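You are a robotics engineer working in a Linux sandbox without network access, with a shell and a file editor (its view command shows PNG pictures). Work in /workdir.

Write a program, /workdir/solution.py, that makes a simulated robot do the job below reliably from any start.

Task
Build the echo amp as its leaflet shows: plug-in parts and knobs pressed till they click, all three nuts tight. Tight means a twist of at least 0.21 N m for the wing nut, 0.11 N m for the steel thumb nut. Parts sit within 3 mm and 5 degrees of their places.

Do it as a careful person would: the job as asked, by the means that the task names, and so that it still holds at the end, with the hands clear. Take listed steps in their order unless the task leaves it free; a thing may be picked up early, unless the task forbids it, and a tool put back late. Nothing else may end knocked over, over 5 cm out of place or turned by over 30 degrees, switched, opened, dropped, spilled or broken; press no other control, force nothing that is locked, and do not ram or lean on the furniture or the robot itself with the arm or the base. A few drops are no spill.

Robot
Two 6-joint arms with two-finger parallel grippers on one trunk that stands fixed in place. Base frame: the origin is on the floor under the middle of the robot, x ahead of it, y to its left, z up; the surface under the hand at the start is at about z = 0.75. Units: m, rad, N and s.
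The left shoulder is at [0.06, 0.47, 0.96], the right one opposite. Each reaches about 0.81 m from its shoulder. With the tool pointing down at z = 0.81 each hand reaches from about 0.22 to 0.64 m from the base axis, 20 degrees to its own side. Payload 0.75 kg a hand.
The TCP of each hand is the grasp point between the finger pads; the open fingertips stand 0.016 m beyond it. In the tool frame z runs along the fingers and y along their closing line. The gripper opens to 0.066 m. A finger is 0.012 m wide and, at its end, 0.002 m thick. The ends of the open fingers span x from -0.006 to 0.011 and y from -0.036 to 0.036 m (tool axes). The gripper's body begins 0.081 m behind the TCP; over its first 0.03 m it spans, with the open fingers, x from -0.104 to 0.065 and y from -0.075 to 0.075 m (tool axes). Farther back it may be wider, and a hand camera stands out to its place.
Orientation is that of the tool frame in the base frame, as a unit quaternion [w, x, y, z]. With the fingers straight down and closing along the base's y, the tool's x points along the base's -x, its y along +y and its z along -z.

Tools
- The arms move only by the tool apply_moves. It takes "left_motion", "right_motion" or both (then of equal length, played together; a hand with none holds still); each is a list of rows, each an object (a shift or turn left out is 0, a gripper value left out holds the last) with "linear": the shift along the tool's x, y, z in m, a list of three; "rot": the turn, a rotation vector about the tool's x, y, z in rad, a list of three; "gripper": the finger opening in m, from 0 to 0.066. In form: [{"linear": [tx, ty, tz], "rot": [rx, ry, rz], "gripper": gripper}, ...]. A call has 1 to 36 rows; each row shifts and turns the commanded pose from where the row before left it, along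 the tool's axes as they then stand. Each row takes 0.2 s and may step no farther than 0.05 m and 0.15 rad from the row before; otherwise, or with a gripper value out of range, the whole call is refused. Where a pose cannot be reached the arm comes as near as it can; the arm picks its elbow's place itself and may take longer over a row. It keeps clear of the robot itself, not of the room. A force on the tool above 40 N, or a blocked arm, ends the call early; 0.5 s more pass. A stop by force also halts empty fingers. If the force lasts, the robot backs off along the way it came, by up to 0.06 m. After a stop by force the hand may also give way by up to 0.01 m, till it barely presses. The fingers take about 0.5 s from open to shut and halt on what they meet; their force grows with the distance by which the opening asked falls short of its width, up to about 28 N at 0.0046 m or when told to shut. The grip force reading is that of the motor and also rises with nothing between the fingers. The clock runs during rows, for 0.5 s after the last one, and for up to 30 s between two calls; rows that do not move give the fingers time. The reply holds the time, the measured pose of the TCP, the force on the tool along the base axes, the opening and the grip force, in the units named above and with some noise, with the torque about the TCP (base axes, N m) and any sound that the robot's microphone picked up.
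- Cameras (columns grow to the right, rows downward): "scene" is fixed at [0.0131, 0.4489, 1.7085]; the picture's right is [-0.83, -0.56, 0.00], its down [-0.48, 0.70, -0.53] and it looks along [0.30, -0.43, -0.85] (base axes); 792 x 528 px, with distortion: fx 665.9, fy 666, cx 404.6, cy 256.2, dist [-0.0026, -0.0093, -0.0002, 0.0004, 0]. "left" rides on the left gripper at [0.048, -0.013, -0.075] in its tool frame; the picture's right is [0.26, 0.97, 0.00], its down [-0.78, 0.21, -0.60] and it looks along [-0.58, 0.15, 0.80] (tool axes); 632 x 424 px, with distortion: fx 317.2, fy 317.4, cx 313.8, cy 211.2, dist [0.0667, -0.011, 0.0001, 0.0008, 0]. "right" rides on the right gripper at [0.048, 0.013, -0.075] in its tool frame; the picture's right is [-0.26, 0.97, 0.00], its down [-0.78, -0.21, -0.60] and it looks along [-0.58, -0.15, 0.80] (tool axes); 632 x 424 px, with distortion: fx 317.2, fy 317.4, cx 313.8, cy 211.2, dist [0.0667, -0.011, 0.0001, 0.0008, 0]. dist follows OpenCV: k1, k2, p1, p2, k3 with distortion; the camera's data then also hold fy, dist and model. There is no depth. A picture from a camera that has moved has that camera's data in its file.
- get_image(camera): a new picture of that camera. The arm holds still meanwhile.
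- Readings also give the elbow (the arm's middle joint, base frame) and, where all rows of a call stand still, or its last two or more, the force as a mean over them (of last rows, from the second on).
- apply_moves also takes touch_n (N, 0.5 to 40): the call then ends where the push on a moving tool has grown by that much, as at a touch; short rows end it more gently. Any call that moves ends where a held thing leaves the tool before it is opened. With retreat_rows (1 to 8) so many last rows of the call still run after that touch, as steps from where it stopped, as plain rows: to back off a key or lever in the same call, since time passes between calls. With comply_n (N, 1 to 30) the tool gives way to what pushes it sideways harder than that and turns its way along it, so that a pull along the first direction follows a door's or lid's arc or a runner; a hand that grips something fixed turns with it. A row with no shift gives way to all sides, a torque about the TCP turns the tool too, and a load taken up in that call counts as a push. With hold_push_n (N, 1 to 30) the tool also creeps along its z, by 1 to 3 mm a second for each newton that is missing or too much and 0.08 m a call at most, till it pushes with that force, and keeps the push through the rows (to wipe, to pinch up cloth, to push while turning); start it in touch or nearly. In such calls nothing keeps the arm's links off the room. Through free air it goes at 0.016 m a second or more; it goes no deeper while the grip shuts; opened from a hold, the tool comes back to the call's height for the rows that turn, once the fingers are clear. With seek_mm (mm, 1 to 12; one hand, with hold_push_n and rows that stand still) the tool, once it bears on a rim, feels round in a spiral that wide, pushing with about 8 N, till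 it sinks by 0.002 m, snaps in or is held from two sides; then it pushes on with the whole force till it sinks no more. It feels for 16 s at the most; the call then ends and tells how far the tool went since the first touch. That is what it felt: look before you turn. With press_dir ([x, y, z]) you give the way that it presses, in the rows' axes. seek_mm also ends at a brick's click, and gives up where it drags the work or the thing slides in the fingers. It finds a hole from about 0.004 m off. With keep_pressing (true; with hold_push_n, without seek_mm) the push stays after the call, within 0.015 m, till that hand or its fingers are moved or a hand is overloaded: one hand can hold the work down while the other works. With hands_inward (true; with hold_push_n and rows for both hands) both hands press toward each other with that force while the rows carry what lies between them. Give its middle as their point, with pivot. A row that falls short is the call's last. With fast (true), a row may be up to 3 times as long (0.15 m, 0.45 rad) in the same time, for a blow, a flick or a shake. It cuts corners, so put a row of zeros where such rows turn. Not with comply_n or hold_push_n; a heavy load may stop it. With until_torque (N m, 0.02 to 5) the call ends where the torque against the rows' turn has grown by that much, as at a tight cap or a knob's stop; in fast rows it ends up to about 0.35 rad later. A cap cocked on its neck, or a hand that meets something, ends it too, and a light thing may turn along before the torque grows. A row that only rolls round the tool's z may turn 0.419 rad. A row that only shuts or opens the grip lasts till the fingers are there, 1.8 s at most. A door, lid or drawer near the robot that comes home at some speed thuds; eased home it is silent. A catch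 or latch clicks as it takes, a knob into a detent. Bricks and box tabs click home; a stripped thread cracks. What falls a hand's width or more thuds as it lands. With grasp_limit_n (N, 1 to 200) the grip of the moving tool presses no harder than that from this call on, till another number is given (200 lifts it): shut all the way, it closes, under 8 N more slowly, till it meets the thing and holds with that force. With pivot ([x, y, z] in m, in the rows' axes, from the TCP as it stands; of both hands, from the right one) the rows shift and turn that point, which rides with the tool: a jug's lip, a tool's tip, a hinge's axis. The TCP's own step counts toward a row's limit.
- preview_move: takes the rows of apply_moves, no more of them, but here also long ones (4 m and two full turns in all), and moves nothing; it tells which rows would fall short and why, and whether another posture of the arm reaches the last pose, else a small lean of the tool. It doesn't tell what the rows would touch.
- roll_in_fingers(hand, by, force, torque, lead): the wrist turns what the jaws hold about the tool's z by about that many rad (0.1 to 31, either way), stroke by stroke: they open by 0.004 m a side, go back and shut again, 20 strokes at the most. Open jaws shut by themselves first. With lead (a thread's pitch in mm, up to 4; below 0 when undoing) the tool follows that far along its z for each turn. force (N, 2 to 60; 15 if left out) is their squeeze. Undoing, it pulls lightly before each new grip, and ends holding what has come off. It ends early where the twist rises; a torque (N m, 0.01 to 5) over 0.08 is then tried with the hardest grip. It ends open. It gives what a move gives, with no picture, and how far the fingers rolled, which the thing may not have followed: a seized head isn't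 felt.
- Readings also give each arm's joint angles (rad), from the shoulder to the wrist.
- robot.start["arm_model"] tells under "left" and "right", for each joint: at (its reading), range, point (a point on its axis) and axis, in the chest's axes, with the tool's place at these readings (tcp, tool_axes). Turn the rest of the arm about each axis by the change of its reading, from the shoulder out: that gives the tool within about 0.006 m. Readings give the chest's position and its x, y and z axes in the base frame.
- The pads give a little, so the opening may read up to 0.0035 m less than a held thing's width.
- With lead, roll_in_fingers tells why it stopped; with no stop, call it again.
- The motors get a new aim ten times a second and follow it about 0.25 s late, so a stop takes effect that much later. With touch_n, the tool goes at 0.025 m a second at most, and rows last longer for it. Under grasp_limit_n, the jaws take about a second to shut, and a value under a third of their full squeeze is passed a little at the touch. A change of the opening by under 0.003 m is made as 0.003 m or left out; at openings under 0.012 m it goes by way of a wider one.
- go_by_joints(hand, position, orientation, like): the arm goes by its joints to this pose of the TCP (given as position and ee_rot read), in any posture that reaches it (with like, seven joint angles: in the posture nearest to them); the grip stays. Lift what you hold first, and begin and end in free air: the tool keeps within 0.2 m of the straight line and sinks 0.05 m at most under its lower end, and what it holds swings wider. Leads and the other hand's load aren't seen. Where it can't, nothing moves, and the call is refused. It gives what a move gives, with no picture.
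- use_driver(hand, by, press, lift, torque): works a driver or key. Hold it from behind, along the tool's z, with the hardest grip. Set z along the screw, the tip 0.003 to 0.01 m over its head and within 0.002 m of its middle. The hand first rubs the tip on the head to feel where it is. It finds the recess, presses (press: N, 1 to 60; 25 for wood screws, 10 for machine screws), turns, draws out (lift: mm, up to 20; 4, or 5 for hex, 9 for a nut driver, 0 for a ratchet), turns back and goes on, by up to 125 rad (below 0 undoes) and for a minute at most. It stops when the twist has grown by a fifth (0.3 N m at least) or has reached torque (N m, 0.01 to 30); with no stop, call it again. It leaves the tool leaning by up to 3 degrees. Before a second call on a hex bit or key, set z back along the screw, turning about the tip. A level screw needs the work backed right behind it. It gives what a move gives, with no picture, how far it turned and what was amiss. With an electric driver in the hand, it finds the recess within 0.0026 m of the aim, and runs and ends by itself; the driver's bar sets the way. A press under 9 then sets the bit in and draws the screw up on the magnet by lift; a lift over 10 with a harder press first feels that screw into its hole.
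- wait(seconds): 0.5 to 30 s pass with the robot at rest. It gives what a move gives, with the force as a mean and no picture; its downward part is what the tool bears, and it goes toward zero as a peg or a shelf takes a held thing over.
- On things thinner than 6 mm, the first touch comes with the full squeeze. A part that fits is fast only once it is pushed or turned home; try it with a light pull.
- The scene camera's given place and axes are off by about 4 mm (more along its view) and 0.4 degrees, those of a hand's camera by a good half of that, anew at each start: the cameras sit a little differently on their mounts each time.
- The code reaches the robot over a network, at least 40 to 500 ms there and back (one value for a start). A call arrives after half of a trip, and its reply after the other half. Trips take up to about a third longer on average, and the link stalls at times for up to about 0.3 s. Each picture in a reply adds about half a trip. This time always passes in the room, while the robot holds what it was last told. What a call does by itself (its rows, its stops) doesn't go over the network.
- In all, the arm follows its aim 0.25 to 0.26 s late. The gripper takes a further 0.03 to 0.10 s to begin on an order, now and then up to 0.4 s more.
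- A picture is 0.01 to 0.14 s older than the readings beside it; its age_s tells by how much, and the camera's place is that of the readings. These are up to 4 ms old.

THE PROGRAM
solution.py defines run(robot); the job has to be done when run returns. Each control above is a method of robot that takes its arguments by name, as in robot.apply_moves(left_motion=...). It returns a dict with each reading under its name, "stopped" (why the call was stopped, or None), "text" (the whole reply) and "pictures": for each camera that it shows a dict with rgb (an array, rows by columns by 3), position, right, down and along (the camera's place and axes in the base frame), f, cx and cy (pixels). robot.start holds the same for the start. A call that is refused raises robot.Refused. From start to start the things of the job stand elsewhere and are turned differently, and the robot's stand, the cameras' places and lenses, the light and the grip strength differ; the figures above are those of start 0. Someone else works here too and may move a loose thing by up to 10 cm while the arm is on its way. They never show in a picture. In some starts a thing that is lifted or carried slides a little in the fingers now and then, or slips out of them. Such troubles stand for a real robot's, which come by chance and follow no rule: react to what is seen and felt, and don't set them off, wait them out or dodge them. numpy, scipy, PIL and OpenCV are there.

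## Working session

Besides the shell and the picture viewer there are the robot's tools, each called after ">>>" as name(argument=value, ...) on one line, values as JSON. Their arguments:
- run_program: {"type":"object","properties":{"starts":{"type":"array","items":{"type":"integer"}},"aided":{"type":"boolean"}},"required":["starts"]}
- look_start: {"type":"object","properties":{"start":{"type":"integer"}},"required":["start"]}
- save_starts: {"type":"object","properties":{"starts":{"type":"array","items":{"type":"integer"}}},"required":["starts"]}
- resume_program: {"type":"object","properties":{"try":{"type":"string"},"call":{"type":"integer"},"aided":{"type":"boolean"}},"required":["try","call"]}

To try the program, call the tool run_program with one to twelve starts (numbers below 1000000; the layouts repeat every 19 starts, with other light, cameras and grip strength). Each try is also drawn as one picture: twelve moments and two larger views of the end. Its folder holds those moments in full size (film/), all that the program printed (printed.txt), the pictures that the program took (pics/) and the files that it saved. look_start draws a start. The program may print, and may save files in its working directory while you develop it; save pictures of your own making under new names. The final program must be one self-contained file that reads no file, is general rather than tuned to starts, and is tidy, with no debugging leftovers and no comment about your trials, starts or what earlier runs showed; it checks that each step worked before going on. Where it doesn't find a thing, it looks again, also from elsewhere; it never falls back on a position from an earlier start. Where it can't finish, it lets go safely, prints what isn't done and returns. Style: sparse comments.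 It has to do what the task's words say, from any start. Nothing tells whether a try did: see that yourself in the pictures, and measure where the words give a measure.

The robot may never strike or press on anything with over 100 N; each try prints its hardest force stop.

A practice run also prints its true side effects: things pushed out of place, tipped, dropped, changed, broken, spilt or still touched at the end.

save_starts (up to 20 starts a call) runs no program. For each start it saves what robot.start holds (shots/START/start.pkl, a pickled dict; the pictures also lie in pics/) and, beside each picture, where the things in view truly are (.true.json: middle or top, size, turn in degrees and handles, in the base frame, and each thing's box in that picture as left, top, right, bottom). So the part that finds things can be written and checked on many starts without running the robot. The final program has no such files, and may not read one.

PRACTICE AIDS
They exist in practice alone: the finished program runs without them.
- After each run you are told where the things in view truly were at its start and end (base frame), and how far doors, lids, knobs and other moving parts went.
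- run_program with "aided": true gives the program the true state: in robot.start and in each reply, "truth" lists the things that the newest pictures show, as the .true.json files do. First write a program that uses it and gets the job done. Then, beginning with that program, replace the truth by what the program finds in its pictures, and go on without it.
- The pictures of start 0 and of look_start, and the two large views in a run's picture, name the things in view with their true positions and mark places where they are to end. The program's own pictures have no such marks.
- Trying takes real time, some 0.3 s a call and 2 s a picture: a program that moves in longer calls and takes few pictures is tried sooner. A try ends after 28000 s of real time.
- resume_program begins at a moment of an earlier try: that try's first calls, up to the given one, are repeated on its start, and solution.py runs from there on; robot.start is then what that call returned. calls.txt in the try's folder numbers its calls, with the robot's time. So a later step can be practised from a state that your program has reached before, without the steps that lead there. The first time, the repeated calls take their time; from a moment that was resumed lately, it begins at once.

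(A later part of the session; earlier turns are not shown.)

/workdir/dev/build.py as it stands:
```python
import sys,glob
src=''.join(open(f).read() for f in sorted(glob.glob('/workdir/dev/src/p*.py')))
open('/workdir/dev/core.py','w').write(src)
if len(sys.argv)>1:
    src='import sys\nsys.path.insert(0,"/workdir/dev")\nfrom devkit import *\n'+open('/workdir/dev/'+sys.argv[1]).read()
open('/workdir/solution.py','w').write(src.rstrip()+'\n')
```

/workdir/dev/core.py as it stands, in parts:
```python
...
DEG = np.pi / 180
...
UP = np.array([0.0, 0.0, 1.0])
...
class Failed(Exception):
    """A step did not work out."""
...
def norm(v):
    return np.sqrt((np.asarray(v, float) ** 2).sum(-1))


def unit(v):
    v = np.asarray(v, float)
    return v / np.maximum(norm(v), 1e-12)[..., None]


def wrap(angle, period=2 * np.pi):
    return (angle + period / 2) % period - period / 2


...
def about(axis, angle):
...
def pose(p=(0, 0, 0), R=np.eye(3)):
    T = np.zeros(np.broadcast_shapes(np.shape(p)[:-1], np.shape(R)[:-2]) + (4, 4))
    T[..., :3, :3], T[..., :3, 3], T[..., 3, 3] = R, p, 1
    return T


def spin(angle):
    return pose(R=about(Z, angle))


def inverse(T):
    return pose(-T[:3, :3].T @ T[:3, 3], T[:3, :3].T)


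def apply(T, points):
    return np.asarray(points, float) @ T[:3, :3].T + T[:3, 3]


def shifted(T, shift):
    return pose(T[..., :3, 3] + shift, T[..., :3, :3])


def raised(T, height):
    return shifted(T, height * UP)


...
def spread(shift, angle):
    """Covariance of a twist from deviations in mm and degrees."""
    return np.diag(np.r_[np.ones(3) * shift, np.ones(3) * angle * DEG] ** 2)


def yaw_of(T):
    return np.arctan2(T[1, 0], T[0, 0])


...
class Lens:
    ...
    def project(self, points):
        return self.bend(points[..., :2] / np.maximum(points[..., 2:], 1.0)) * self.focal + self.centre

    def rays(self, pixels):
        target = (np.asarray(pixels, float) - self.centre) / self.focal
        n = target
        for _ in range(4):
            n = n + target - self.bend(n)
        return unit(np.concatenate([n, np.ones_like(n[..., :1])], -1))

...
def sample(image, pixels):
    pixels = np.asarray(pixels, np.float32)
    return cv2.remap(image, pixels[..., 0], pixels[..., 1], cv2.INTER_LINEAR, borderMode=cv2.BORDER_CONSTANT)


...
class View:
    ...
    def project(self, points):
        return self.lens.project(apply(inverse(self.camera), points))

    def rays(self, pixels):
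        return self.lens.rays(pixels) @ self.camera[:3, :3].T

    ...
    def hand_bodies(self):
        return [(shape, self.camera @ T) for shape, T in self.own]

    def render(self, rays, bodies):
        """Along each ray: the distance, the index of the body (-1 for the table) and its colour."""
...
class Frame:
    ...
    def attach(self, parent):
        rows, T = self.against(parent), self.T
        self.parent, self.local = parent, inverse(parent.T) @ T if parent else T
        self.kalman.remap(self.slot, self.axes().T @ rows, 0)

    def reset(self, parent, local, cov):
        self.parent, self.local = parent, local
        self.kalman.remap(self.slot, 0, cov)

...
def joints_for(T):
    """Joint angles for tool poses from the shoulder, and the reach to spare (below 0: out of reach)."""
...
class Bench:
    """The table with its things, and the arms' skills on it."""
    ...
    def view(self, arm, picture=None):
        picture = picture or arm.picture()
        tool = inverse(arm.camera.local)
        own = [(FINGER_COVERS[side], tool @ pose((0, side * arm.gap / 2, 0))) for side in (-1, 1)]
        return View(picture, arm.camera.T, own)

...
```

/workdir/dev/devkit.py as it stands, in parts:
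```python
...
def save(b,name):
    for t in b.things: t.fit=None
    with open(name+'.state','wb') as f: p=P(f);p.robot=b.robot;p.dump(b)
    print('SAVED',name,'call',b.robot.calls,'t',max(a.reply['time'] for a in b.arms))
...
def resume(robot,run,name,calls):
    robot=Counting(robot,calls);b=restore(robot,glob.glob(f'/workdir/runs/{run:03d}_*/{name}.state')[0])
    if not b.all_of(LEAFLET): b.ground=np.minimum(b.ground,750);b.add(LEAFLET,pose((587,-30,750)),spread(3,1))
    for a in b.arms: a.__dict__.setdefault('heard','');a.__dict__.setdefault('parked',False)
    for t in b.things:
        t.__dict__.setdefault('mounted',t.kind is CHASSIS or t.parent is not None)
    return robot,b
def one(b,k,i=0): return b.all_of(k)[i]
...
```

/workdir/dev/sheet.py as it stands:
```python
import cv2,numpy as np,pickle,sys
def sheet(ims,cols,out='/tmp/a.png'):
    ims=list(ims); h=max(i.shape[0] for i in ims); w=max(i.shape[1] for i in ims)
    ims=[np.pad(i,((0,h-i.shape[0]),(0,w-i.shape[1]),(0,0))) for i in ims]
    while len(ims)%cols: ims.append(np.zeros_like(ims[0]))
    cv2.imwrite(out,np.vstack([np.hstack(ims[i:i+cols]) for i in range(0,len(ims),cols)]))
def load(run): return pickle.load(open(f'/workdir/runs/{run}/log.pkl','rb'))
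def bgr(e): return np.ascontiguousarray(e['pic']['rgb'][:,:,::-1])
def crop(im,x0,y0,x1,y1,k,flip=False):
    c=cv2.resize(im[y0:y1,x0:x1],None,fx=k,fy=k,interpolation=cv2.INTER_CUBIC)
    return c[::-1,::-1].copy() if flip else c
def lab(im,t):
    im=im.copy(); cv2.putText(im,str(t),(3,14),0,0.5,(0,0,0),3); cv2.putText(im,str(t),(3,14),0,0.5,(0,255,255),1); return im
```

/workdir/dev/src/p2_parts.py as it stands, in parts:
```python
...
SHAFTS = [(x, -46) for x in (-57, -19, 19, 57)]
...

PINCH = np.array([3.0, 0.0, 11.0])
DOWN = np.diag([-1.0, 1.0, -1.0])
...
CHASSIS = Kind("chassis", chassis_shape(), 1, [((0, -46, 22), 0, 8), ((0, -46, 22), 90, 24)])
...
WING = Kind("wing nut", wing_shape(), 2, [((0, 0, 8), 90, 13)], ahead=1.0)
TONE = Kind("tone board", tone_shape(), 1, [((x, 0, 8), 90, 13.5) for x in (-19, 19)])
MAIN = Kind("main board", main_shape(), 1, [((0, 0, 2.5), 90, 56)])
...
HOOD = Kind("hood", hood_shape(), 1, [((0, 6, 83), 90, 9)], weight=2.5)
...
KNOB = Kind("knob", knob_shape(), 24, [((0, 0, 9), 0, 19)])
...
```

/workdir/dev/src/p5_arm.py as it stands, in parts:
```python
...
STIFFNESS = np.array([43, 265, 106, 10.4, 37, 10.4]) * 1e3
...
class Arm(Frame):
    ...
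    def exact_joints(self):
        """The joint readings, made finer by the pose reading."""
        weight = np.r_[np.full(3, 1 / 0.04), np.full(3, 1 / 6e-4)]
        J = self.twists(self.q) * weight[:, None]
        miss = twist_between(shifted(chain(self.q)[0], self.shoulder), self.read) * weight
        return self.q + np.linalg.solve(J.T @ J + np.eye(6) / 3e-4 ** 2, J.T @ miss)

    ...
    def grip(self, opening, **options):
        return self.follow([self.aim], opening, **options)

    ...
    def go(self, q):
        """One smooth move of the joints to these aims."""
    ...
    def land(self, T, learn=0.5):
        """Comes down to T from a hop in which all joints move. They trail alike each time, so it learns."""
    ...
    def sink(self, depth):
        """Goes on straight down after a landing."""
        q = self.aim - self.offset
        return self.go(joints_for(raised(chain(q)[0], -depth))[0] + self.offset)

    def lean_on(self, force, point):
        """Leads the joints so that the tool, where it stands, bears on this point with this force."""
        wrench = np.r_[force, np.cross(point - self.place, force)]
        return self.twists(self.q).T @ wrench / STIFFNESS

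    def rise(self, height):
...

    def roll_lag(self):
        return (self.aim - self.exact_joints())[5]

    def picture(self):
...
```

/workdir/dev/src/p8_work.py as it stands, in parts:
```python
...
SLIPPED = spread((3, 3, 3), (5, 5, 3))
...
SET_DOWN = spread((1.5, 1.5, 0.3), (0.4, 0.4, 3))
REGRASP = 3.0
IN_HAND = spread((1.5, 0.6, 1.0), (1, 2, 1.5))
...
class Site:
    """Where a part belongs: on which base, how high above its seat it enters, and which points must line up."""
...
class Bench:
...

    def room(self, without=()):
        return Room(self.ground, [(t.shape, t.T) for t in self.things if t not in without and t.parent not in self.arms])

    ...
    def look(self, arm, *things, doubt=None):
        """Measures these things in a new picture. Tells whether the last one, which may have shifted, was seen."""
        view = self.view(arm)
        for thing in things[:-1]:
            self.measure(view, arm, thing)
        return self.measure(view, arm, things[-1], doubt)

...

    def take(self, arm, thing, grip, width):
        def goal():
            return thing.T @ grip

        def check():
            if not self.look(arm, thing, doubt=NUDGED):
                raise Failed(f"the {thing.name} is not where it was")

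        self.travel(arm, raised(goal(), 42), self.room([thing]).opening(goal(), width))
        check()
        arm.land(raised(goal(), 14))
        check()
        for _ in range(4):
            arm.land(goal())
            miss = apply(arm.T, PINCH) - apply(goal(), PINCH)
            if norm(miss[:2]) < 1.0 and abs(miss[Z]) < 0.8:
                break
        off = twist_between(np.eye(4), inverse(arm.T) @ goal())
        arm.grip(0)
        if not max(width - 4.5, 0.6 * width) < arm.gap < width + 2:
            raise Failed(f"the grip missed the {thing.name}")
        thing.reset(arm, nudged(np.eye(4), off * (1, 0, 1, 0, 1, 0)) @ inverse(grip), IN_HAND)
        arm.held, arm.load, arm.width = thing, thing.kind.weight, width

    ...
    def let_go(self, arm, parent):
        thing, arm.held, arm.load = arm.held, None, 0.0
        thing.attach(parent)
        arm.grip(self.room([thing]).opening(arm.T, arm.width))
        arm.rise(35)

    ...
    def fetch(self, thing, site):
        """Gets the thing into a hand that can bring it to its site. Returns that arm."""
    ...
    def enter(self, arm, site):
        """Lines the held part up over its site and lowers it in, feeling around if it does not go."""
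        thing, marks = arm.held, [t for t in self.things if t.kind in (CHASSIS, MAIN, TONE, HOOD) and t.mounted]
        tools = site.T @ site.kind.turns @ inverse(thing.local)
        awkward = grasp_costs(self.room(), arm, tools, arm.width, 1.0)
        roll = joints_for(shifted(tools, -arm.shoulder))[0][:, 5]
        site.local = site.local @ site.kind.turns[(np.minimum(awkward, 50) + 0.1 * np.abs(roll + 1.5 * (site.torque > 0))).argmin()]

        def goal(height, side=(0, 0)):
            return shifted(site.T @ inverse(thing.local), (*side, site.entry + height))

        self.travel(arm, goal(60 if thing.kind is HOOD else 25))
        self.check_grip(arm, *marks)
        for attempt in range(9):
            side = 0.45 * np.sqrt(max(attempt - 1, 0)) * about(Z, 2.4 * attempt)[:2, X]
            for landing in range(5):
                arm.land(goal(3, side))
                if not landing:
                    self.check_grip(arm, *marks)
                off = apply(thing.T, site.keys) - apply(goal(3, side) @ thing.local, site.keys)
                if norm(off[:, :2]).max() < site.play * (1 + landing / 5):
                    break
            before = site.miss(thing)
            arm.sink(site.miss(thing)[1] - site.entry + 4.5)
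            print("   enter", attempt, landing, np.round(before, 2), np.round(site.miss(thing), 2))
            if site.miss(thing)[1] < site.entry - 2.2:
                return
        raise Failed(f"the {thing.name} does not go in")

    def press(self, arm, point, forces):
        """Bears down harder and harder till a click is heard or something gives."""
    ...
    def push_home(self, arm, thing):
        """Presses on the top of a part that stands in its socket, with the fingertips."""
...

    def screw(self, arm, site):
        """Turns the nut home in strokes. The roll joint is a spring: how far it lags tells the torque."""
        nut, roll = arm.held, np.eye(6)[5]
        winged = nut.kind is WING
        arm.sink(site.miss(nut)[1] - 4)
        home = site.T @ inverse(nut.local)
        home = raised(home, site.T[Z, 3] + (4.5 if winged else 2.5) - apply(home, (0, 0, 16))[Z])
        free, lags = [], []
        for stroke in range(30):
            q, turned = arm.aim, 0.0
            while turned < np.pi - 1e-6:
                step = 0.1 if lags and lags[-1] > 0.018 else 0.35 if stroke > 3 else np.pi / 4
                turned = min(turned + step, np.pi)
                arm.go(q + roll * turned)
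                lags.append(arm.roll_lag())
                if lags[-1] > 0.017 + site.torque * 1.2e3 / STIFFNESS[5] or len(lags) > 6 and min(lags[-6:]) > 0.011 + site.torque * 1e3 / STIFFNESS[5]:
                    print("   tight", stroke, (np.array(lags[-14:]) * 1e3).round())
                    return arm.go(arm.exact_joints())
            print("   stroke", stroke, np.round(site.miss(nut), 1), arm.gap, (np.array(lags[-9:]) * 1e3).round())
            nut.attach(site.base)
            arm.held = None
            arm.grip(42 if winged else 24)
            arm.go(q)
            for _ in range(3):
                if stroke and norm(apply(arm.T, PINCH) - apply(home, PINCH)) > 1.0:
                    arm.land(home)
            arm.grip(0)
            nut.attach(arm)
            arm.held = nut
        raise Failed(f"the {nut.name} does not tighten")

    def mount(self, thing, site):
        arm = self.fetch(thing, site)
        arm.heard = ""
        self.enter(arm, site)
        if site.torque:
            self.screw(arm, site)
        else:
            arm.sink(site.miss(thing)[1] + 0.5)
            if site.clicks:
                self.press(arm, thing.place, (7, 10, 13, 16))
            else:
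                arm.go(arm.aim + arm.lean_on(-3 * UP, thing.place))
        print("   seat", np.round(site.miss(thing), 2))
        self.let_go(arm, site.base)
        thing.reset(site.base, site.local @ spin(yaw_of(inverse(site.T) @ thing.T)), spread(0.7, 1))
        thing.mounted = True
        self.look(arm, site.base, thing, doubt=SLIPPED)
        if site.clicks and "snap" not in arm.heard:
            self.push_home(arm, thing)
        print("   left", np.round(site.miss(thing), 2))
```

```bash
cd /workdir/dev
python3 - <<'EOF'
p='src/p8_work.py';s=open(p).read()
i=s.index("    def screw(self");j=s.index("    def mount(self")
s=s[:i]+'''    def screw(self, arm, site):
        """Turns a nut home in strokes. A wing nut is tight at its torque, a round one once the fingers have slipped on it."""
        nut, winged = arm.held, arm.held.kind is WING
        arm.sink(site.miss(nut)[1] - 4)
        height, free, firm = 5.0, [], 0
        for stroke in range(28):
            start, idle = arm.aim, np.mean(free) if free else 0.1
            torques = arm.twist(idle, 1.45 * site.torque if winged else np.inf, np.inf if winged else 0.055)
            free += list(torques + idle) if stroke in (1, 2, 3) else []
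            firm += stroke > 3 and (torques[-1] > 1.45 * site.torque if winged else torques[-3:].mean() > 0.055)
            seated = site.local @ pose((0, 0, max(height - 0.45, 0)), about(Z, yaw_of(inverse(site.T) @ nut.T)))
            nut.reset(site.base, seated, spread((0.5, 0.5, 0.6), (0.3, 0.3, 15 if winged else 1)))
            arm.held = None
            arm.grip(42 if winged else 26)
            self.look(arm, *self.marks(), nut)
            arm.go(start)
            self.look(arm, *self.marks(), nut)
            height = site.miss(nut)[1]
            print("   stroke", stroke, np.round(site.miss(nut), 1), round(idle, 3), (torques * 100).round(), firm)
            if firm >= (2 if winged else 3) and height < 1.2:
                return
            heading = yaw_of(arm.T) + (wrap(yaw_of(nut.T) - yaw_of(arm.T), np.pi) if winged else 0)
            R = about(Z, heading + np.pi) @ DOWN
            goal = pose(nut.place + (TIP + (4.5 if winged else 3.8) - height) * UP - 2.5 * R[:, X], R)
            self.settle(arm, goal, 1.0, 0.7)
            arm.grip(0)
            nut.attach(arm)
        raise Failed(f"the {nut.name} does not tighten")

'''+s[j:]
s=s.replace('''        for _ in range(4):
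            arm.land(goal())
            miss = apply(arm.T, PINCH) - apply(goal(), PINCH)
            if norm(miss[:2]) < 1.0 and abs(miss[Z]) < 0.8:
                break
''','''        self.settle(arm, goal(), 1.0, 0.8)
''')
s=s.replace('''        for _ in range(4):
            arm.land(raised(thing.T @ grip, 4))
            if norm((arm.place - (thing.T @ grip)[:3, 3])[:2]) < 1.2:
                break
''','''        self.settle(arm, raised(thing.T @ grip, 4), 1.2, 2)
''')
s=s.replace('''    def take(self, arm''','''    def settle(self, arm, goal, sideways, upward):
        for _ in range(5):
            arm.land(goal)
            miss = apply(arm.T, PINCH) - apply(goal, PINCH)
            if norm(miss[:2]) < sideways and abs(miss[Z]) < upward:
                break

    def take(self, arm''')
s=s.replace('''        thing, marks = arm.held, [t for t in self.things if t.kind in (CHASSIS, MAIN, TONE, HOOD) and t.mounted]
''','''        thing, marks = arm.held, self.marks()
''')
s=s.replace('''    def room(self, without''','''    def marks(self):
        """The big parts of the amp, by which the hand finds its bearings."""
        return [thing for thing in self.things if thing.kind in (CHASSIS, MAIN, TONE, HOOD) and thing.mounted]

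    def room(self, without''')
i=s.index("    def mount(self")
s=s[:i]+'''    def mount(self, thing, site):
        arm = self.fetch(thing, site)
        arm.heard = ""
        self.enter(arm, site)
        if site.torque:
            self.screw(arm, site)
            arm.rise(35)
        else:
            arm.sink(site.miss(thing)[1] + 0.5)
            if site.clicks:
                self.press(arm, thing.place, (7, 10, 13, 16))
            else:
                arm.go(arm.aim + arm.lean_on(-3 * UP, thing.place))
            print("   seat", np.round(site.miss(thing), 2))
            self.let_go(arm, site.base)
            thing.reset(site.base, site.local @ spin(yaw_of(inverse(site.T) @ thing.T)), SEATED)
            self.look(arm, *self.marks(), thing, doubt=SLIPPED)
        thing.mounted = True
        if site.clicks and "snap" not in arm.heard:
            self.push_home(arm, thing)
        print("   left", np.round(site.miss(thing), 2))
'''
s=s.replace("REGRASP = 3.0","SEATED = spread((0.6, 0.6, 0.2), (0.25, 0.25, 1))\nREGRASP = 3.0")
open(p,'w').write(s)
p='src/p5_arm.py';s=open(p).read()
s=s.replace('''    def roll_lag(self):
        return (self.aim - self.exact_joints())[5]
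''','''    def twist(self, idle, peak, steady):
        """Rolls by half a turn, or up to a peak or steady torque beyond idle. The joint is a spring: its lag tells the torque."""
        start, turned, torques = self.aim, 0.0, []
        while turned < np.pi:
            turned = min(turned + (0.13 if torques and torques[-1] > 0.6 * peak else 0.45), np.pi)
            self.go(start + turned * np.eye(6)[5])
            torques.append((self.aim - self.exact_joints())[5] * STIFFNESS[5] / 1000 - idle)
            if torques[-1] > peak or len(torques) > 2 and np.mean(torques[-3:]) > steady:
                self.go(np.r_[self.aim[:5], self.exact_joints()[5]])
                break
        return np.array(torques)
''')
open(p,'w').write(s)
p='src/p2_parts.py';s=open(p).read()
s=s.replace("PINCH = np.array","TIP = 16.0\nPINCH = np.array")
open(p,'w').write(s)
EOF
sed -i 's/arm.roll_lag()/(arm.aim-arm.exact_joints())[5]/' devkit.py
cat > e14.py <<'EOF'
def run(robot):
    robot,b=resume(robot,36,'nut0',1316);L,R=b.arms;ch=one(b,CHASSIS);hood=one(b,HOOD);tone=one(b,TONE)
    for i,k in enumerate((0,1,2,3)):
        t=one(b,KNOB,k);site=Site(KNOB,tone,(SHAFTS[i][0],0,33),12,clicks=True)
        b.mount(t,site);save(b,f'knob{i}')
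EOF
python3 build.py e14.py
```

```text
(no output)
```

>>> resume_program(try="036_start0", call=1316)

```text
start 0: the program ran to its end; ended at 1801 s after 126 calls; force stops 0; side effects: none; picture: runs/039_start0/film.png
truly, at the start (base frame, m): amplifier chassis middle [0.466, -0.03, 0.786], turned -88.0 degrees; ring transformer middle [0.346, 0.15, 0.763], turned -51.0 degrees; clamp disc middle [0.307, -0.032, 0.754], turned -39.0 degrees; main board middle [0.513, -0.228, 0.764], turned -90.0 degrees; tone board middle [0.512, -0.314, 0.772], turned 0.0 degrees; amplifier hood middle [0.488, 0.214, 0.795], turned 89.0 degrees; wing nut middle [0.394, 0.392, 0.757], turned -120.0 degrees; capacitor middle [0.454, -0.504, 0.758], turned 93.0 degrees; capacitor middle [0.373, -0.202, 0.758], turned 28.0 degrees; heat sink middle [0.578, -0.266, 0.757], turned -21.0 degrees; relay middle [0.313, -0.348, 0.758], turned 6.0 degrees; blue player module middle [0.311, -0.207, 0.769], turned -108.0 degrees; red radio module middle [0.297, -0.25, 0.769], turned -108.0 degrees; flat fuse middle [0.597, -0.384, 0.753], turned 28.0 degrees; steel thumb nut middle [0.325, -0.513, 0.755], turned -107.0 degrees; steel thumb nut middle [0.387, -0.346, 0.755], turned -18.0 degrees
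truly, at the end (base frame, m): amplifier chassis middle [0.348, -0.015, 0.786], turned -88.0 degrees; amplifier hood middle [0.348, -0.015, 0.802], turned -88.0 degrees; steel thumb nut middle [0.329, 0.073, 0.816], turned -178.0 degrees; steel thumb nut middle [0.335, -0.103, 0.816], turned -170.0 degrees; amplifier knob middle [0.3, 0.041, 0.821], turned 38.0 degrees; amplifier knob middle [0.303, -0.035, 0.821], turned -93.0 degrees; amplifier knob middle [0.304, -0.073, 0.821], turned 127.0 degrees; module holder middle [0.292, -0.258, 0.754], turned -108.0 degrees; narrow board rest middle [0.433, -0.248, 0.755], turned -90.0 degrees; short white lead middle [0.313, -0.585, 0.752]; short white lead middle [0.395, -0.585, 0.752]; wide board rest middle [0.513, -0.228, 0.755], turned -90.0 degrees; short white lead middle [0.477, -0.585, 0.752]; narrow white plug middle [0.334, -0.671, 0.753], turned 93.0 degrees; wide white plug middle [0.292, -0.672, 0.754], turned -90.0 degrees; wide white plug middle [0.374, -0.672, 0.754], turned -90.0 degrees
3 0.4mm 0.0
  v8 l|knob 0.99/112 1.8mm 0.1
  v9 l|chass 1.00/17 0.2mm 0.0|main  NO 0.00/0 0.0mm 0.0|tone  NO 0.92/11 0.0mm 0.0|hood 0.98/159 0.3mm 0.1|knob 0.94/106 0.6mm 0.1
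  v10 l|chass 0.97/17 0.2mm 0.0|main  NO 0.00/0 0.0mm 0.0|tone  NO 0.00/0 0.0mm 0.0|hood 0.99/124 0.2mm 0.0|knob 0.90/103 0.3mm 0.1
   enter 0 1 [ 0.1  14.16] [0.28 7.54]
    #1373 go_by_joints t=1728.6 stop=None ['heard: snap']
   press 7 [  6.1 -10.5  15.7] [302.9   0.  830.4] heard: snap
   seat [ 0.51 -0.37]
  v11 l|chass NO 0.94/7 0.0mm 0.0|main  NO 0.00/0 0.0mm 0.0|tone  NO 0.73/8 0.0mm 0.0|hood 0.95/148 0.4mm 0.0|knob 0.95/118 0.8mm 0.0
   left [ 0.72 -0.03]
SAVED knob1 call 1377 t 1731.8
PLAN knob left grip 0 19 tilt 0 at [512. 403. 750.] stop None 0.0s
  v12 l|knob 0.97/120 4.1mm 0.0
  v13 l|knob 0.98/124 0.3mm 0.0
  v14 l|knob 0.98/111 1.7mm 0.1
  v15 l|chass NO 0.00/0 0.0mm 0.0|main  NO 0.00/0 0.0mm 0.0|tone  NO 1.00/12 0.0mm 0.0|hood 0.93/100 0.4mm 0.1|knob 0.98/111 0.5mm 0.0
  v16 l|chass NO 1.00/10 0.0mm 0.0|main  NO 0.00/0 0.0mm 0.0|tone  NO 0.00/0 0.0mm 0.0|hood 0.90/75 0.2mm 0.0|knob 0.96/110 0.3mm 0.1
   enter 0 2 [ 0.45 15.16] [0.18 6.79]
    #1400 go_by_joints t=1757.1 stop=None ['heard: snap']
   press 7 [  5.3 -11.6  15.6] [304.  -38.3 830.9] heard: snap
   seat [ 0.37 -0.74]
  v17 l|chass NO 1.00/10 0.0mm 0.0|main  NO 0.00/0 0.0mm 0.0|tone  NO 0.71/10 0.0mm 0.0|hood 0.92/112 0.3mm 0.0|knob 0.95/117 0.9mm 0.0
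   left [ 0.79 -0.04]
SAVED knob2 call 1404 t 1760.8
PLAN knob left grip 1 19 tilt 8 at [314. 244. 750.] stop None 0.0s
  v18 l|knob 0.96/115 0.8mm 0.2
  v19 l|knob 0.95/117 0.1mm 0.1
  v20 l|knob 0.97/111 1.7mm 0.2
  v21 l|chass NO 0.00/0 0.0mm 0.0|main  NO 0.00/0 0.0mm 0.0|tone  NO 0.12/1 0.0mm 0.0|hood 0.81/43 0.0mm 0.0|knob 0.86/101 0.3mm 0.0
  v22 l|chass NO 0.00/0 0.0mm 0.0|main  NO 0.00/0 0.0mm 0.0|tone  NO 0.00/0 0.0mm 0.0|hood 0.75/33 0.1mm 0.0|knob 0.97/109 0.1mm 0.1
   enter 0 2 [ 0.42 14.03] [ 1.24 10.74]
  v23 l|chass NO 0.00/0 0.0mm 0.0|main  NO 0.00/0 0.0mm 0.0|tone  NO 0.00/0 0.0mm 0.0|hood 0.86/44 0.1mm 0.0|knob 0.95/108 0.1mm 0.0
   enter 1 2 [ 0.4  15.09] [0.23 7.19]
   press 7 [ 4.  -8.9 14.7] [301.5 -70.8 832.1] 
    #1438 go_by_joints t=1797.0 stop=None ['heard: snap']
   press 10 [  6.4 -12.7  17.2] [301.3 -70.5 831.1] heard: snap
   seat [ 0.42 -0.52]
  v24 l|chass NO 0.00/0 0.0mm 0.0|main  NO 0.00/0 0.0mm 0.0|tone  NO 0.00/0 0.0mm 0.0|hood 0.90/53 0.2mm 0.0|knob 0.96/114 0.8mm 0.0
   left [ 0.71 -0.  ]
SAVED knob3 call 1442 t 1800.5
```

```bash
cd /workdir/dev
python3 show.py 39 Fn 18 22 24 11; head -c 1500 ../runs/039_start0/printed.txt
```

```text
PLAN knob left grip 7 19 tilt 32 at [598. 216. 750.] stop None 0.1s
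  v0 l|knob 1.00/102 3.9mm 0.1
  v1 l|knob 0.97/104 0.3mm 0.1
  v2 l|knob 0.98/95 1.6mm 0.5
  v3 l|chass NO 0.00/0 0.0mm 0.0|main  NO 0.00/0 0.0mm 0.0|tone  NO 0.00/0 0.0mm 0.0|hood 0.97/105 0.9mm 0.1|knob 0.99/97 0.6mm 0.4
  v4 l|chass NO 0.00/0 0.0mm 0.0|main  NO 0.00/0 0.0mm 0.0|tone  NO 0.00/0 0.0mm 0.0|hood 0.91/74 0.3mm 0.0|knob 0.98/97 0.3mm 0.3
   enter 0 1 [ 0.36 14.09] [0.27 7.62]
    #1347 go_by_joints t=1702.4 stop=None ['heard: snap']
   press 7 [ 5.7 -8.8 18. ] [295.   35.4 828.4] heard: snap
   seat [ 0.63 -1.38]
  v5 l|chass NO 0.00/0 0.0mm 0.0|main  NO 0.00/0 0.0mm 0.0|tone  NO 0.56/10 0.0mm 0.0|hood 0.98/120 0.2mm 0.0|knob 0.99/98 0.7mm 0.0
   left [ 0.62 -0.01]
SAVED knob0 call 1351 t 1705.4
PLAN knob left grip 0 19 tilt 0 at [512. 354. 750.] stop None 0.0s
  v6 l|knob 0.96/118 4.1mm 0.0
  v7 l|knob 0.97/123 0.4mm 0.0
  v8 l|knob 0.99/112 1.8mm 0.1
  v9 l|chass 1.00/17 0.2mm 0.0|main  NO 0.00/0 0.0mm 0.0|tone  NO 0.92/11 0.0mm 0.0|hood 0.98/159 0.3mm 0.1|knob 0.94/106 0.6mm 0.1
  v10 l|chass 0.97/17 0.2mm 0.0|main  NO 0.00/0 0.0mm 0.0|tone  NO 0.00/0 0.0mm 0.0|hood 0.99/124 0.2mm 0.0|knob 0.90/103 0.3mm 0.1
   enter 0 1 [ 0.1  14.16] [0.28 7.54]
    #1373 go_by_joints t=1728.6 stop=None ['heard: snap']
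   press 7 [  6.1 -10.5  15.7] [302.9   0.  830.4] heard: snap
   seat [ 0.51 -0.37]
  v11 l|chass NO 0.94/7 0.0mm 0.0|main  NO 0.00/0 0.0mm 0.0|tone  NO 0.73/8 0.0mm 0.0|hood 0.95/148 0.4mm 
```

View /tmp/a.png

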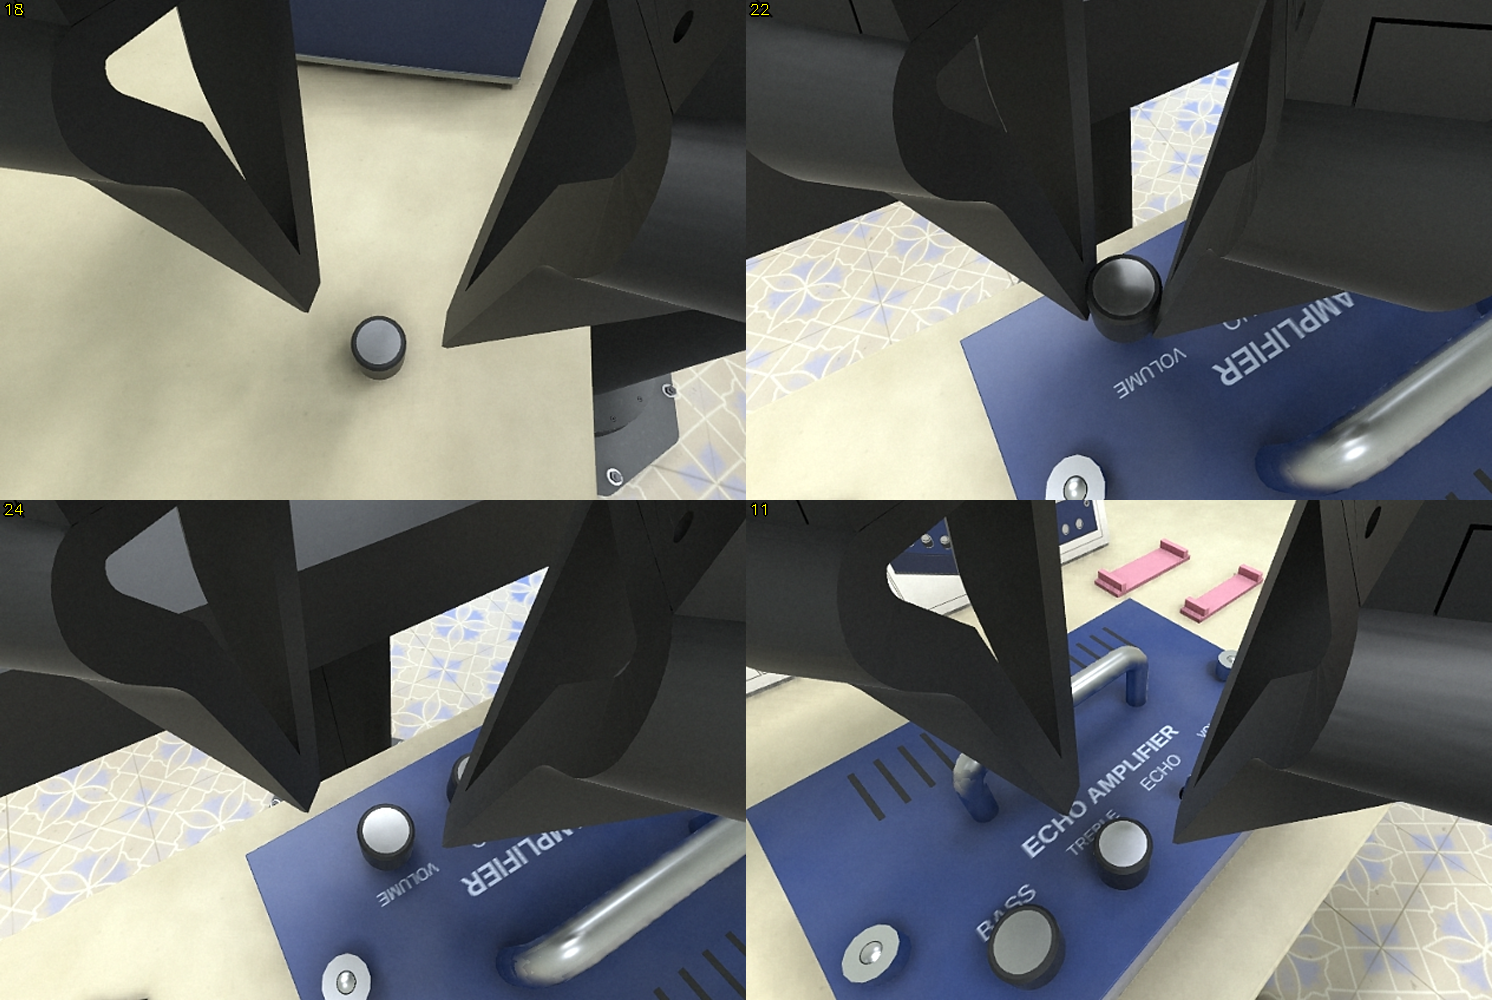

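View /workdir/runs/039_start0/film.png

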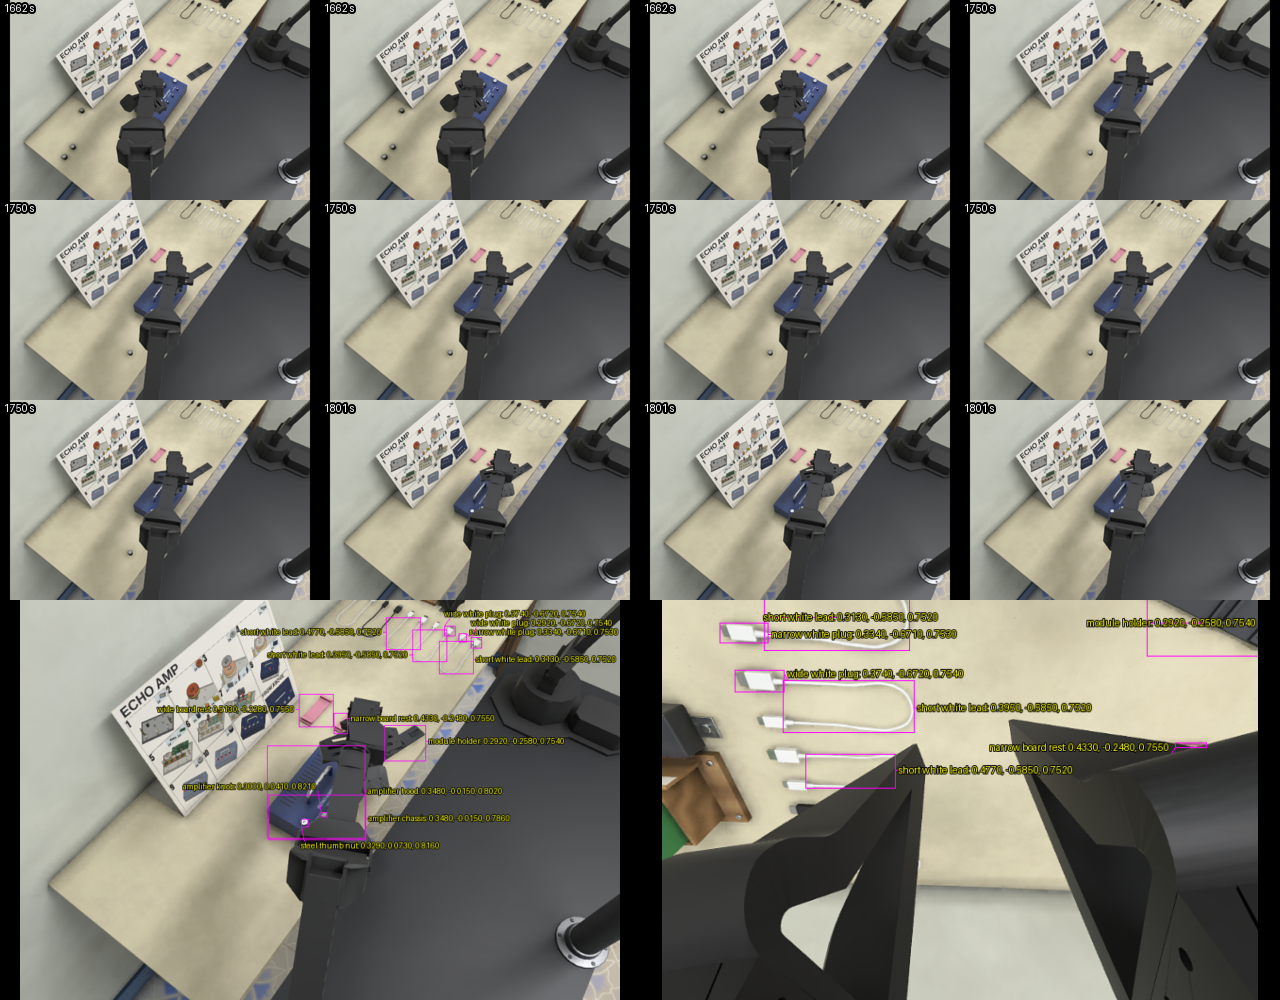

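```bash
cd /workdir/dev; cat e6.py; cat > t7.py <<'EOF'
from devkit import *
from sheet import sheet,lab
out=[]
for n in (0,5):
    st_=pickle.load(open(f'/workdir/shots/{n}/start.pkl','rb'))
    class R: start=st_
    b=Bench(R)
    for arm in b.arms:
        pic=st_['pictures'][arm.name];v=b.view(arm,pic)
        u=np.stack(np.meshgrid(np.arange(0,632,2),np.arange(0,424,2)),-1).reshape(-1,2)
        idx=v.render(v.rays(u),v.hand_bodies())[1].reshape(212,316)>=0
        im=pic['rgb'][:,:,::-1].copy();m=cv2.resize(idx.astype(np.uint8),(632,424),interpolation=0)
        im[cv2.morphologyEx(m,cv2.MORPH_GRADIENT,np.ones((2,2)))>0]=(255,0,255);out.append(im)
sheet(out,2)
EOF
python3 t7.py
```

```text
def run(robot):
    robot=Counting(robot);b=Bench(robot);L,R=b.arms
    from_truth(b,json.load(open('/workdir/shots/0/pics/000_scene.true.json'))['things'])
    b.add(RACK,pose((297,-250,750),about(Z,-18*DEG)),spread((3,3,.3),(.3,.3,2)))
    for p in((598,216),(512,354),(512,403),(329,246)): b.add(KNOB,pose((*p,750)),spread((4,4,.3),(.3,.3,2)))
    for a in b.arms: b.measure_fingers(a,robot.start['pictures'][a.name])
    ch=b.all_of(CHASSIS)[0];big=lambda:[t for k in(CHASSIS,HOOD,MAIN,TONE,DISC) for t in b.all_of(k)]
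    b.park(R)
    for a,views in((L,[((330,40,930),-30,30),((400,120,900),-90,20),((330,200,900),20,15)]),(R,[((330,-80,930),30,20),((400,-160,900),90,20),((360,-250,900),-20,15)])):
        for (p,yaw,g) in views:
            b.travel(a,pose(p,about(Z,yaw*DEG)@DOWN),g)
            b.look(a,*big());b.measure_fingers(a)
        if a is L: b.park(L)
    print(ch.place)
    T=pose((310,320,750));arm,S=fetch(b,one(b,DISC),T,[L]);setdown(b,arm,T@S);b.park(L)
    shift=np.array([-112,15,0])
    c,arm,G,w,_=best_grasp(b,ch,[shifted(ch.T,shift)],[R])
    b.take(arm,ch,G,w);goal=shifted(arm.T,shift);n=robot.calls;b.drag(arm,goal);st(arm,goal,robot.calls-n)
    b.let_go(arm,None,8)
    T=ch.T;ch.reset(None,pose((T[0,3],T[1,3],750),about(Z,yaw_of(T))),np.diag(np.r_[2,2,1.5,.1*DEG,.1*DEG,2*DEG]**2));b.look(arm,ch);print(ch.place)
    save(b,'dragged')
    for k,z,entry,past in((RING,7,42,8),(DISC,33,16,4)):
        t=one(b,k);local=pose((*POST,z))
        arm,S=fetch(b,t,ch.T@local);lower(b,arm,ch,local@S,entry,past);sink_to(b,arm,ch,local@S,-1);press(b,arm,ch.T@local,[3])
        b.let_go(arm,ch);t.loosen(spread(1,1));b.look(arm,ch,t);rel(t,ch.T@local@S,'left')
        save(b,k.name.split()[-1])
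    t=one(b,WING);local=pose((*POST,41.7))
    arm,S=fetch(b,t,ch.T@local);lower(b,arm,ch,local@S,7.3,3,2)
    save(b,'wing_on')
```

View /tmp/a.png

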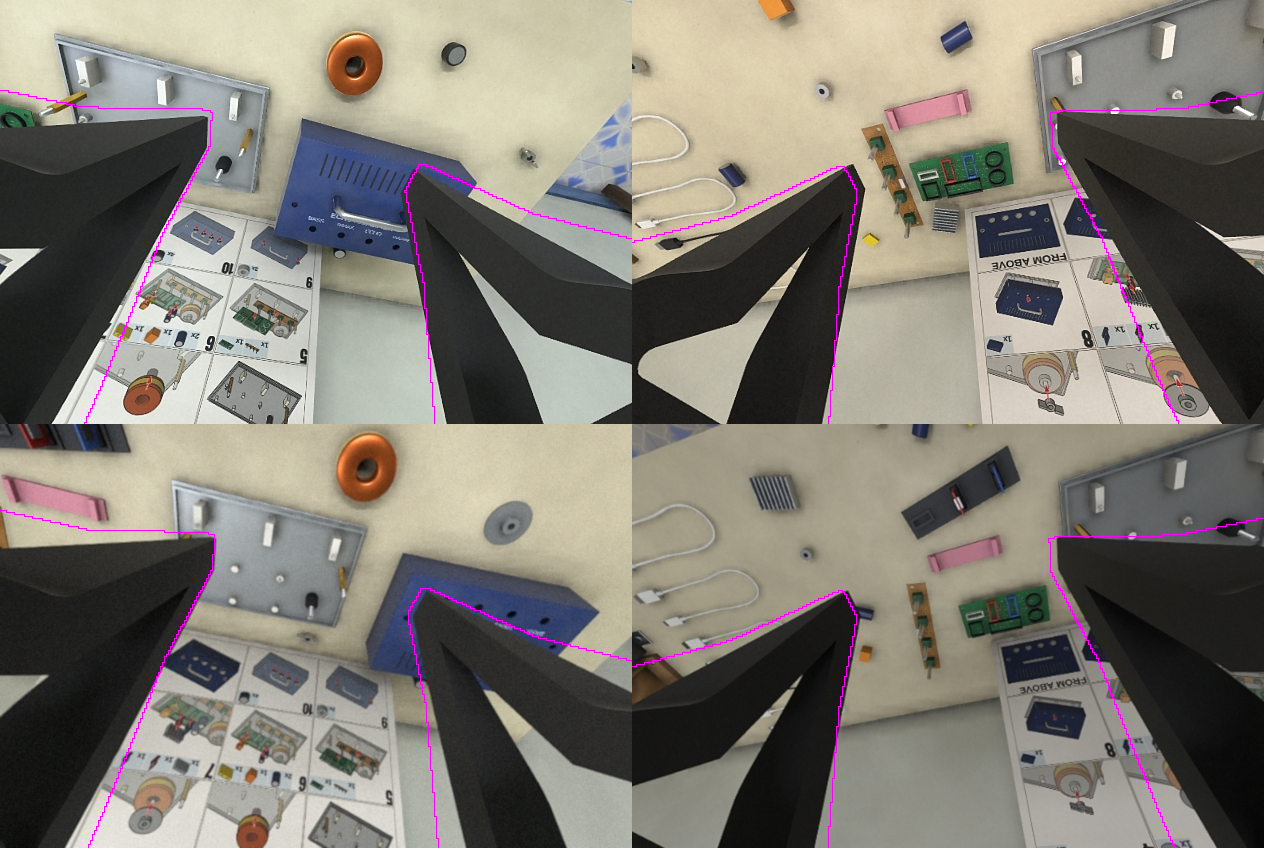

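```bash
cd /workdir/dev; cat > t8.py <<'EOF'
from devkit import *
from sheet import sheet,lab
st_=pickle.load(open(f'/workdir/shots/0/start.pkl','rb'))
class R: start=st_
b=Bench(R)
SURVEY=[(320,120,1090,0,8),(270,90,960,0,-4),(350,60,950,-15,6),(400,110,960,-10,22),(430,240,940,0,28),(450,400,940,10,26),(400,330,950,-10,8),(390,480,950,20,8),(290,470,960,20,-3),(280,290,960,0,-4),(330,330,1060,-50,10)]
xs,ys=np.arange(250,721,10),np.arange(-620,661,10)
G=np.stack(np.meshgrid(xs,ys,indexing='ij'),-1);G=np.concatenate([G,0*G[...,:1]+755],-1).astype(float)
cnt=np.zeros(G.shape[:2])
for arm in b.arms:
    s=np.sign(arm.shoulder[1]);pic=st_['pictures'][arm.name];v=b.view(arm,pic)
    u=np.stack(np.meshgrid(np.arange(0,632),np.arange(0,424)),-1).reshape(-1,2)
    free=(v.render(v.rays(u),v.hand_bodies())[1].reshape(424,632)<0).astype(np.uint8);free[[0,-1]]=0;free[:,[0,-1]]=0
    dist=cv2.distanceTransform(free,cv2.DIST_L2,3)
    for x,y,z,yaw,lean in SURVEY:
        T=pose((x,s*y,z),about(Z,s*yaw*DEG)@about(Y,-lean*DEG)@DOWN)
        q,sp=joints_for(shifted(T,-arm.shoulder));print(arm.name,sp.round(),q.round(2))
        v.camera=T@arm.mount;P=v.project(G.reshape(-1,3)).reshape(*G.shape[:2],2);d=apply(inverse(v.camera),G.reshape(-1,3)).reshape(G.shape)
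        res=d[...,2]/317;ray=unit(G-v.camera[:3,3])
        cnt+=(sample(dist,P)*res>20)&(res<1.35)&(-ray[...,2]>np.cos(48*DEG))&(d[...,2]>0)
for r in cnt[::-2]: print(''.join(str(int(min(c,9))) for c in r[::-1]))
EOF
python3 t8.py
```

```text
left 73.0 [-0.99  0.22  1.19  0.12  1.65 -0.97]
left 122.0 [-1.04  0.31  1.49 -0.06  1.38 -1.03]
left 84.0 [-0.98  0.48  1.26  0.07  1.32 -0.74]
left 131.0 [-0.92  0.31  1.54  0.3   1.02 -0.86]
left 103.0 [-0.69  0.11  1.93  0.45  0.77 -0.97]
left 87.0 [-0.27 -0.03  2.09  0.3   0.69 -0.65]
left 161.0 [-0.41  0.01  1.94  0.04  1.05 -0.25]
left 158.0 [ 0.   -0.11  2.08  0.05  1.04 -0.37]
left 159.0 [ 0.01 -0.33  2.26 -0.02  1.27 -0.33]
left 181.0 [-0.66 -0.15  2.08 -0.04  1.26 -0.64]
left 157.0 [-0.43 -0.29  1.88 -0.08  1.39  0.45]
right 73.0 [ 0.99  0.22  1.19 -0.12  1.65  0.97]
right 122.0 [1.04 0.31 1.49 0.06 1.38 1.03]
right 84.0 [ 0.98  0.48  1.26 -0.07  1.32  0.74]
right 131.0 [ 0.92  0.31  1.54 -0.3   1.02  0.86]
right 103.0 [ 0.69  0.11  1.93 -0.45  0.77  0.97]
right 87.0 [ 0.27 -0.03  2.09 -0.3   0.69  0.65]
right 161.0 [ 0.41  0.01  1.94 -0.04  1.05  0.25]
right 158.0 [-0.   -0.11  2.08 -0.05  1.04  0.37]
right 159.0 [-0.01 -0.33  2.26  0.02  1.27  0.33]
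right 181.0 [ 0.66 -0.15  2.08  0.04  1.26  0.64]
right 157.0 [ 0.43 -0.29  1.88  0.08  1.39 -0.45]
000000000000000000000000000000000000000000000000000000000000000000000000000000000000000000000000000000000000000000000000000000000
000000000000000000000000000000000000000000000000000000000000000000000000000000000000000000000000000000000000000000000000000000000
000000000000000000000000000000000000000000000000000000000000000000000000000000000000000000000000000000000000000000000000000000000
000000000000001111110000000000000000000000000000000000000000000000000000000000000000000000000000000000000000000001111110000000000
000000000000001111111100000000000000000000000000000000000000000000000000000000000000000000000000000000000000000111111110000000000
000000000000012222212222222222222222221111000000000000000000000000000000000000000000000000011112222222222222222211222221000000000
000000001111112233322223333322222222223322222212221111111111111100000111111111111112221222222332222222222233332222333221111110000
000001111111123333322222333333223333222222332222222223322222222222222222222222322222222223322222233332233333322222333332111111110
001111111112223444433222233334444232222333332222222233333222333332223333322233333222222223333322233244443333222233444332221111111
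111111111333334444433222234443555553444444433333222122333345555443433445554333222222223333344444345555534433222233444443333311111
111111223334444554443322244455555555554443334334333333333445555556665555554433332333343343334445555555555544222234445544443332211
011222333444444444554423455555554555555532233444333333455555455556665555445555433333344433223555555545555555432455554444444433322
111123334444444443335555555554443444455565543343333334444444456667876665444444443333334334556554444334445555555553334444444443332
111113333444333333333334443333333334555556666655443345555444444555655544444455554344454666665555543333333334543333333333444433331
111111222223333333333323223333333333444444566655444555544444444455455444444445555544455666544444433333333332232333333333332222211
111122222222333333333211222233333344455555445444444333333344444444444444444333333344444454555556544333333222211233333333322222222
222222222222223332111100022222233444444444443444444443333333333344444333333333334444444434444444444443222221000111233332222222222
112222222222222122222211111222333344333444443344455554444444433322222333444444445554444333444333344333322211111222221122222222222
111112222222111122222221111333333222233334433334444544333333333222222233333333344544443333443333222233333311112222222111122222221
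111111122111111111222222222333322222222233322212222221111111111000000011112222122222222222333222222222333322222222111111122222111
111111002222222222222322222323333333321111121112333333443322221000000011223344433333321112111122333333332322223322222222222220011
111000002222222222222223322233222222222222222233333333333332222222222222233333333333333222222222222222233222332222222222222220000
000011111222222222222211111122222222222222222222122222222222232222222233222222222222122222222222222222222111111222222222222211111
111111111112222222211111111111222222222221111111111122222222222220012222222222222111111111112222222222211111111112222222221111111
```

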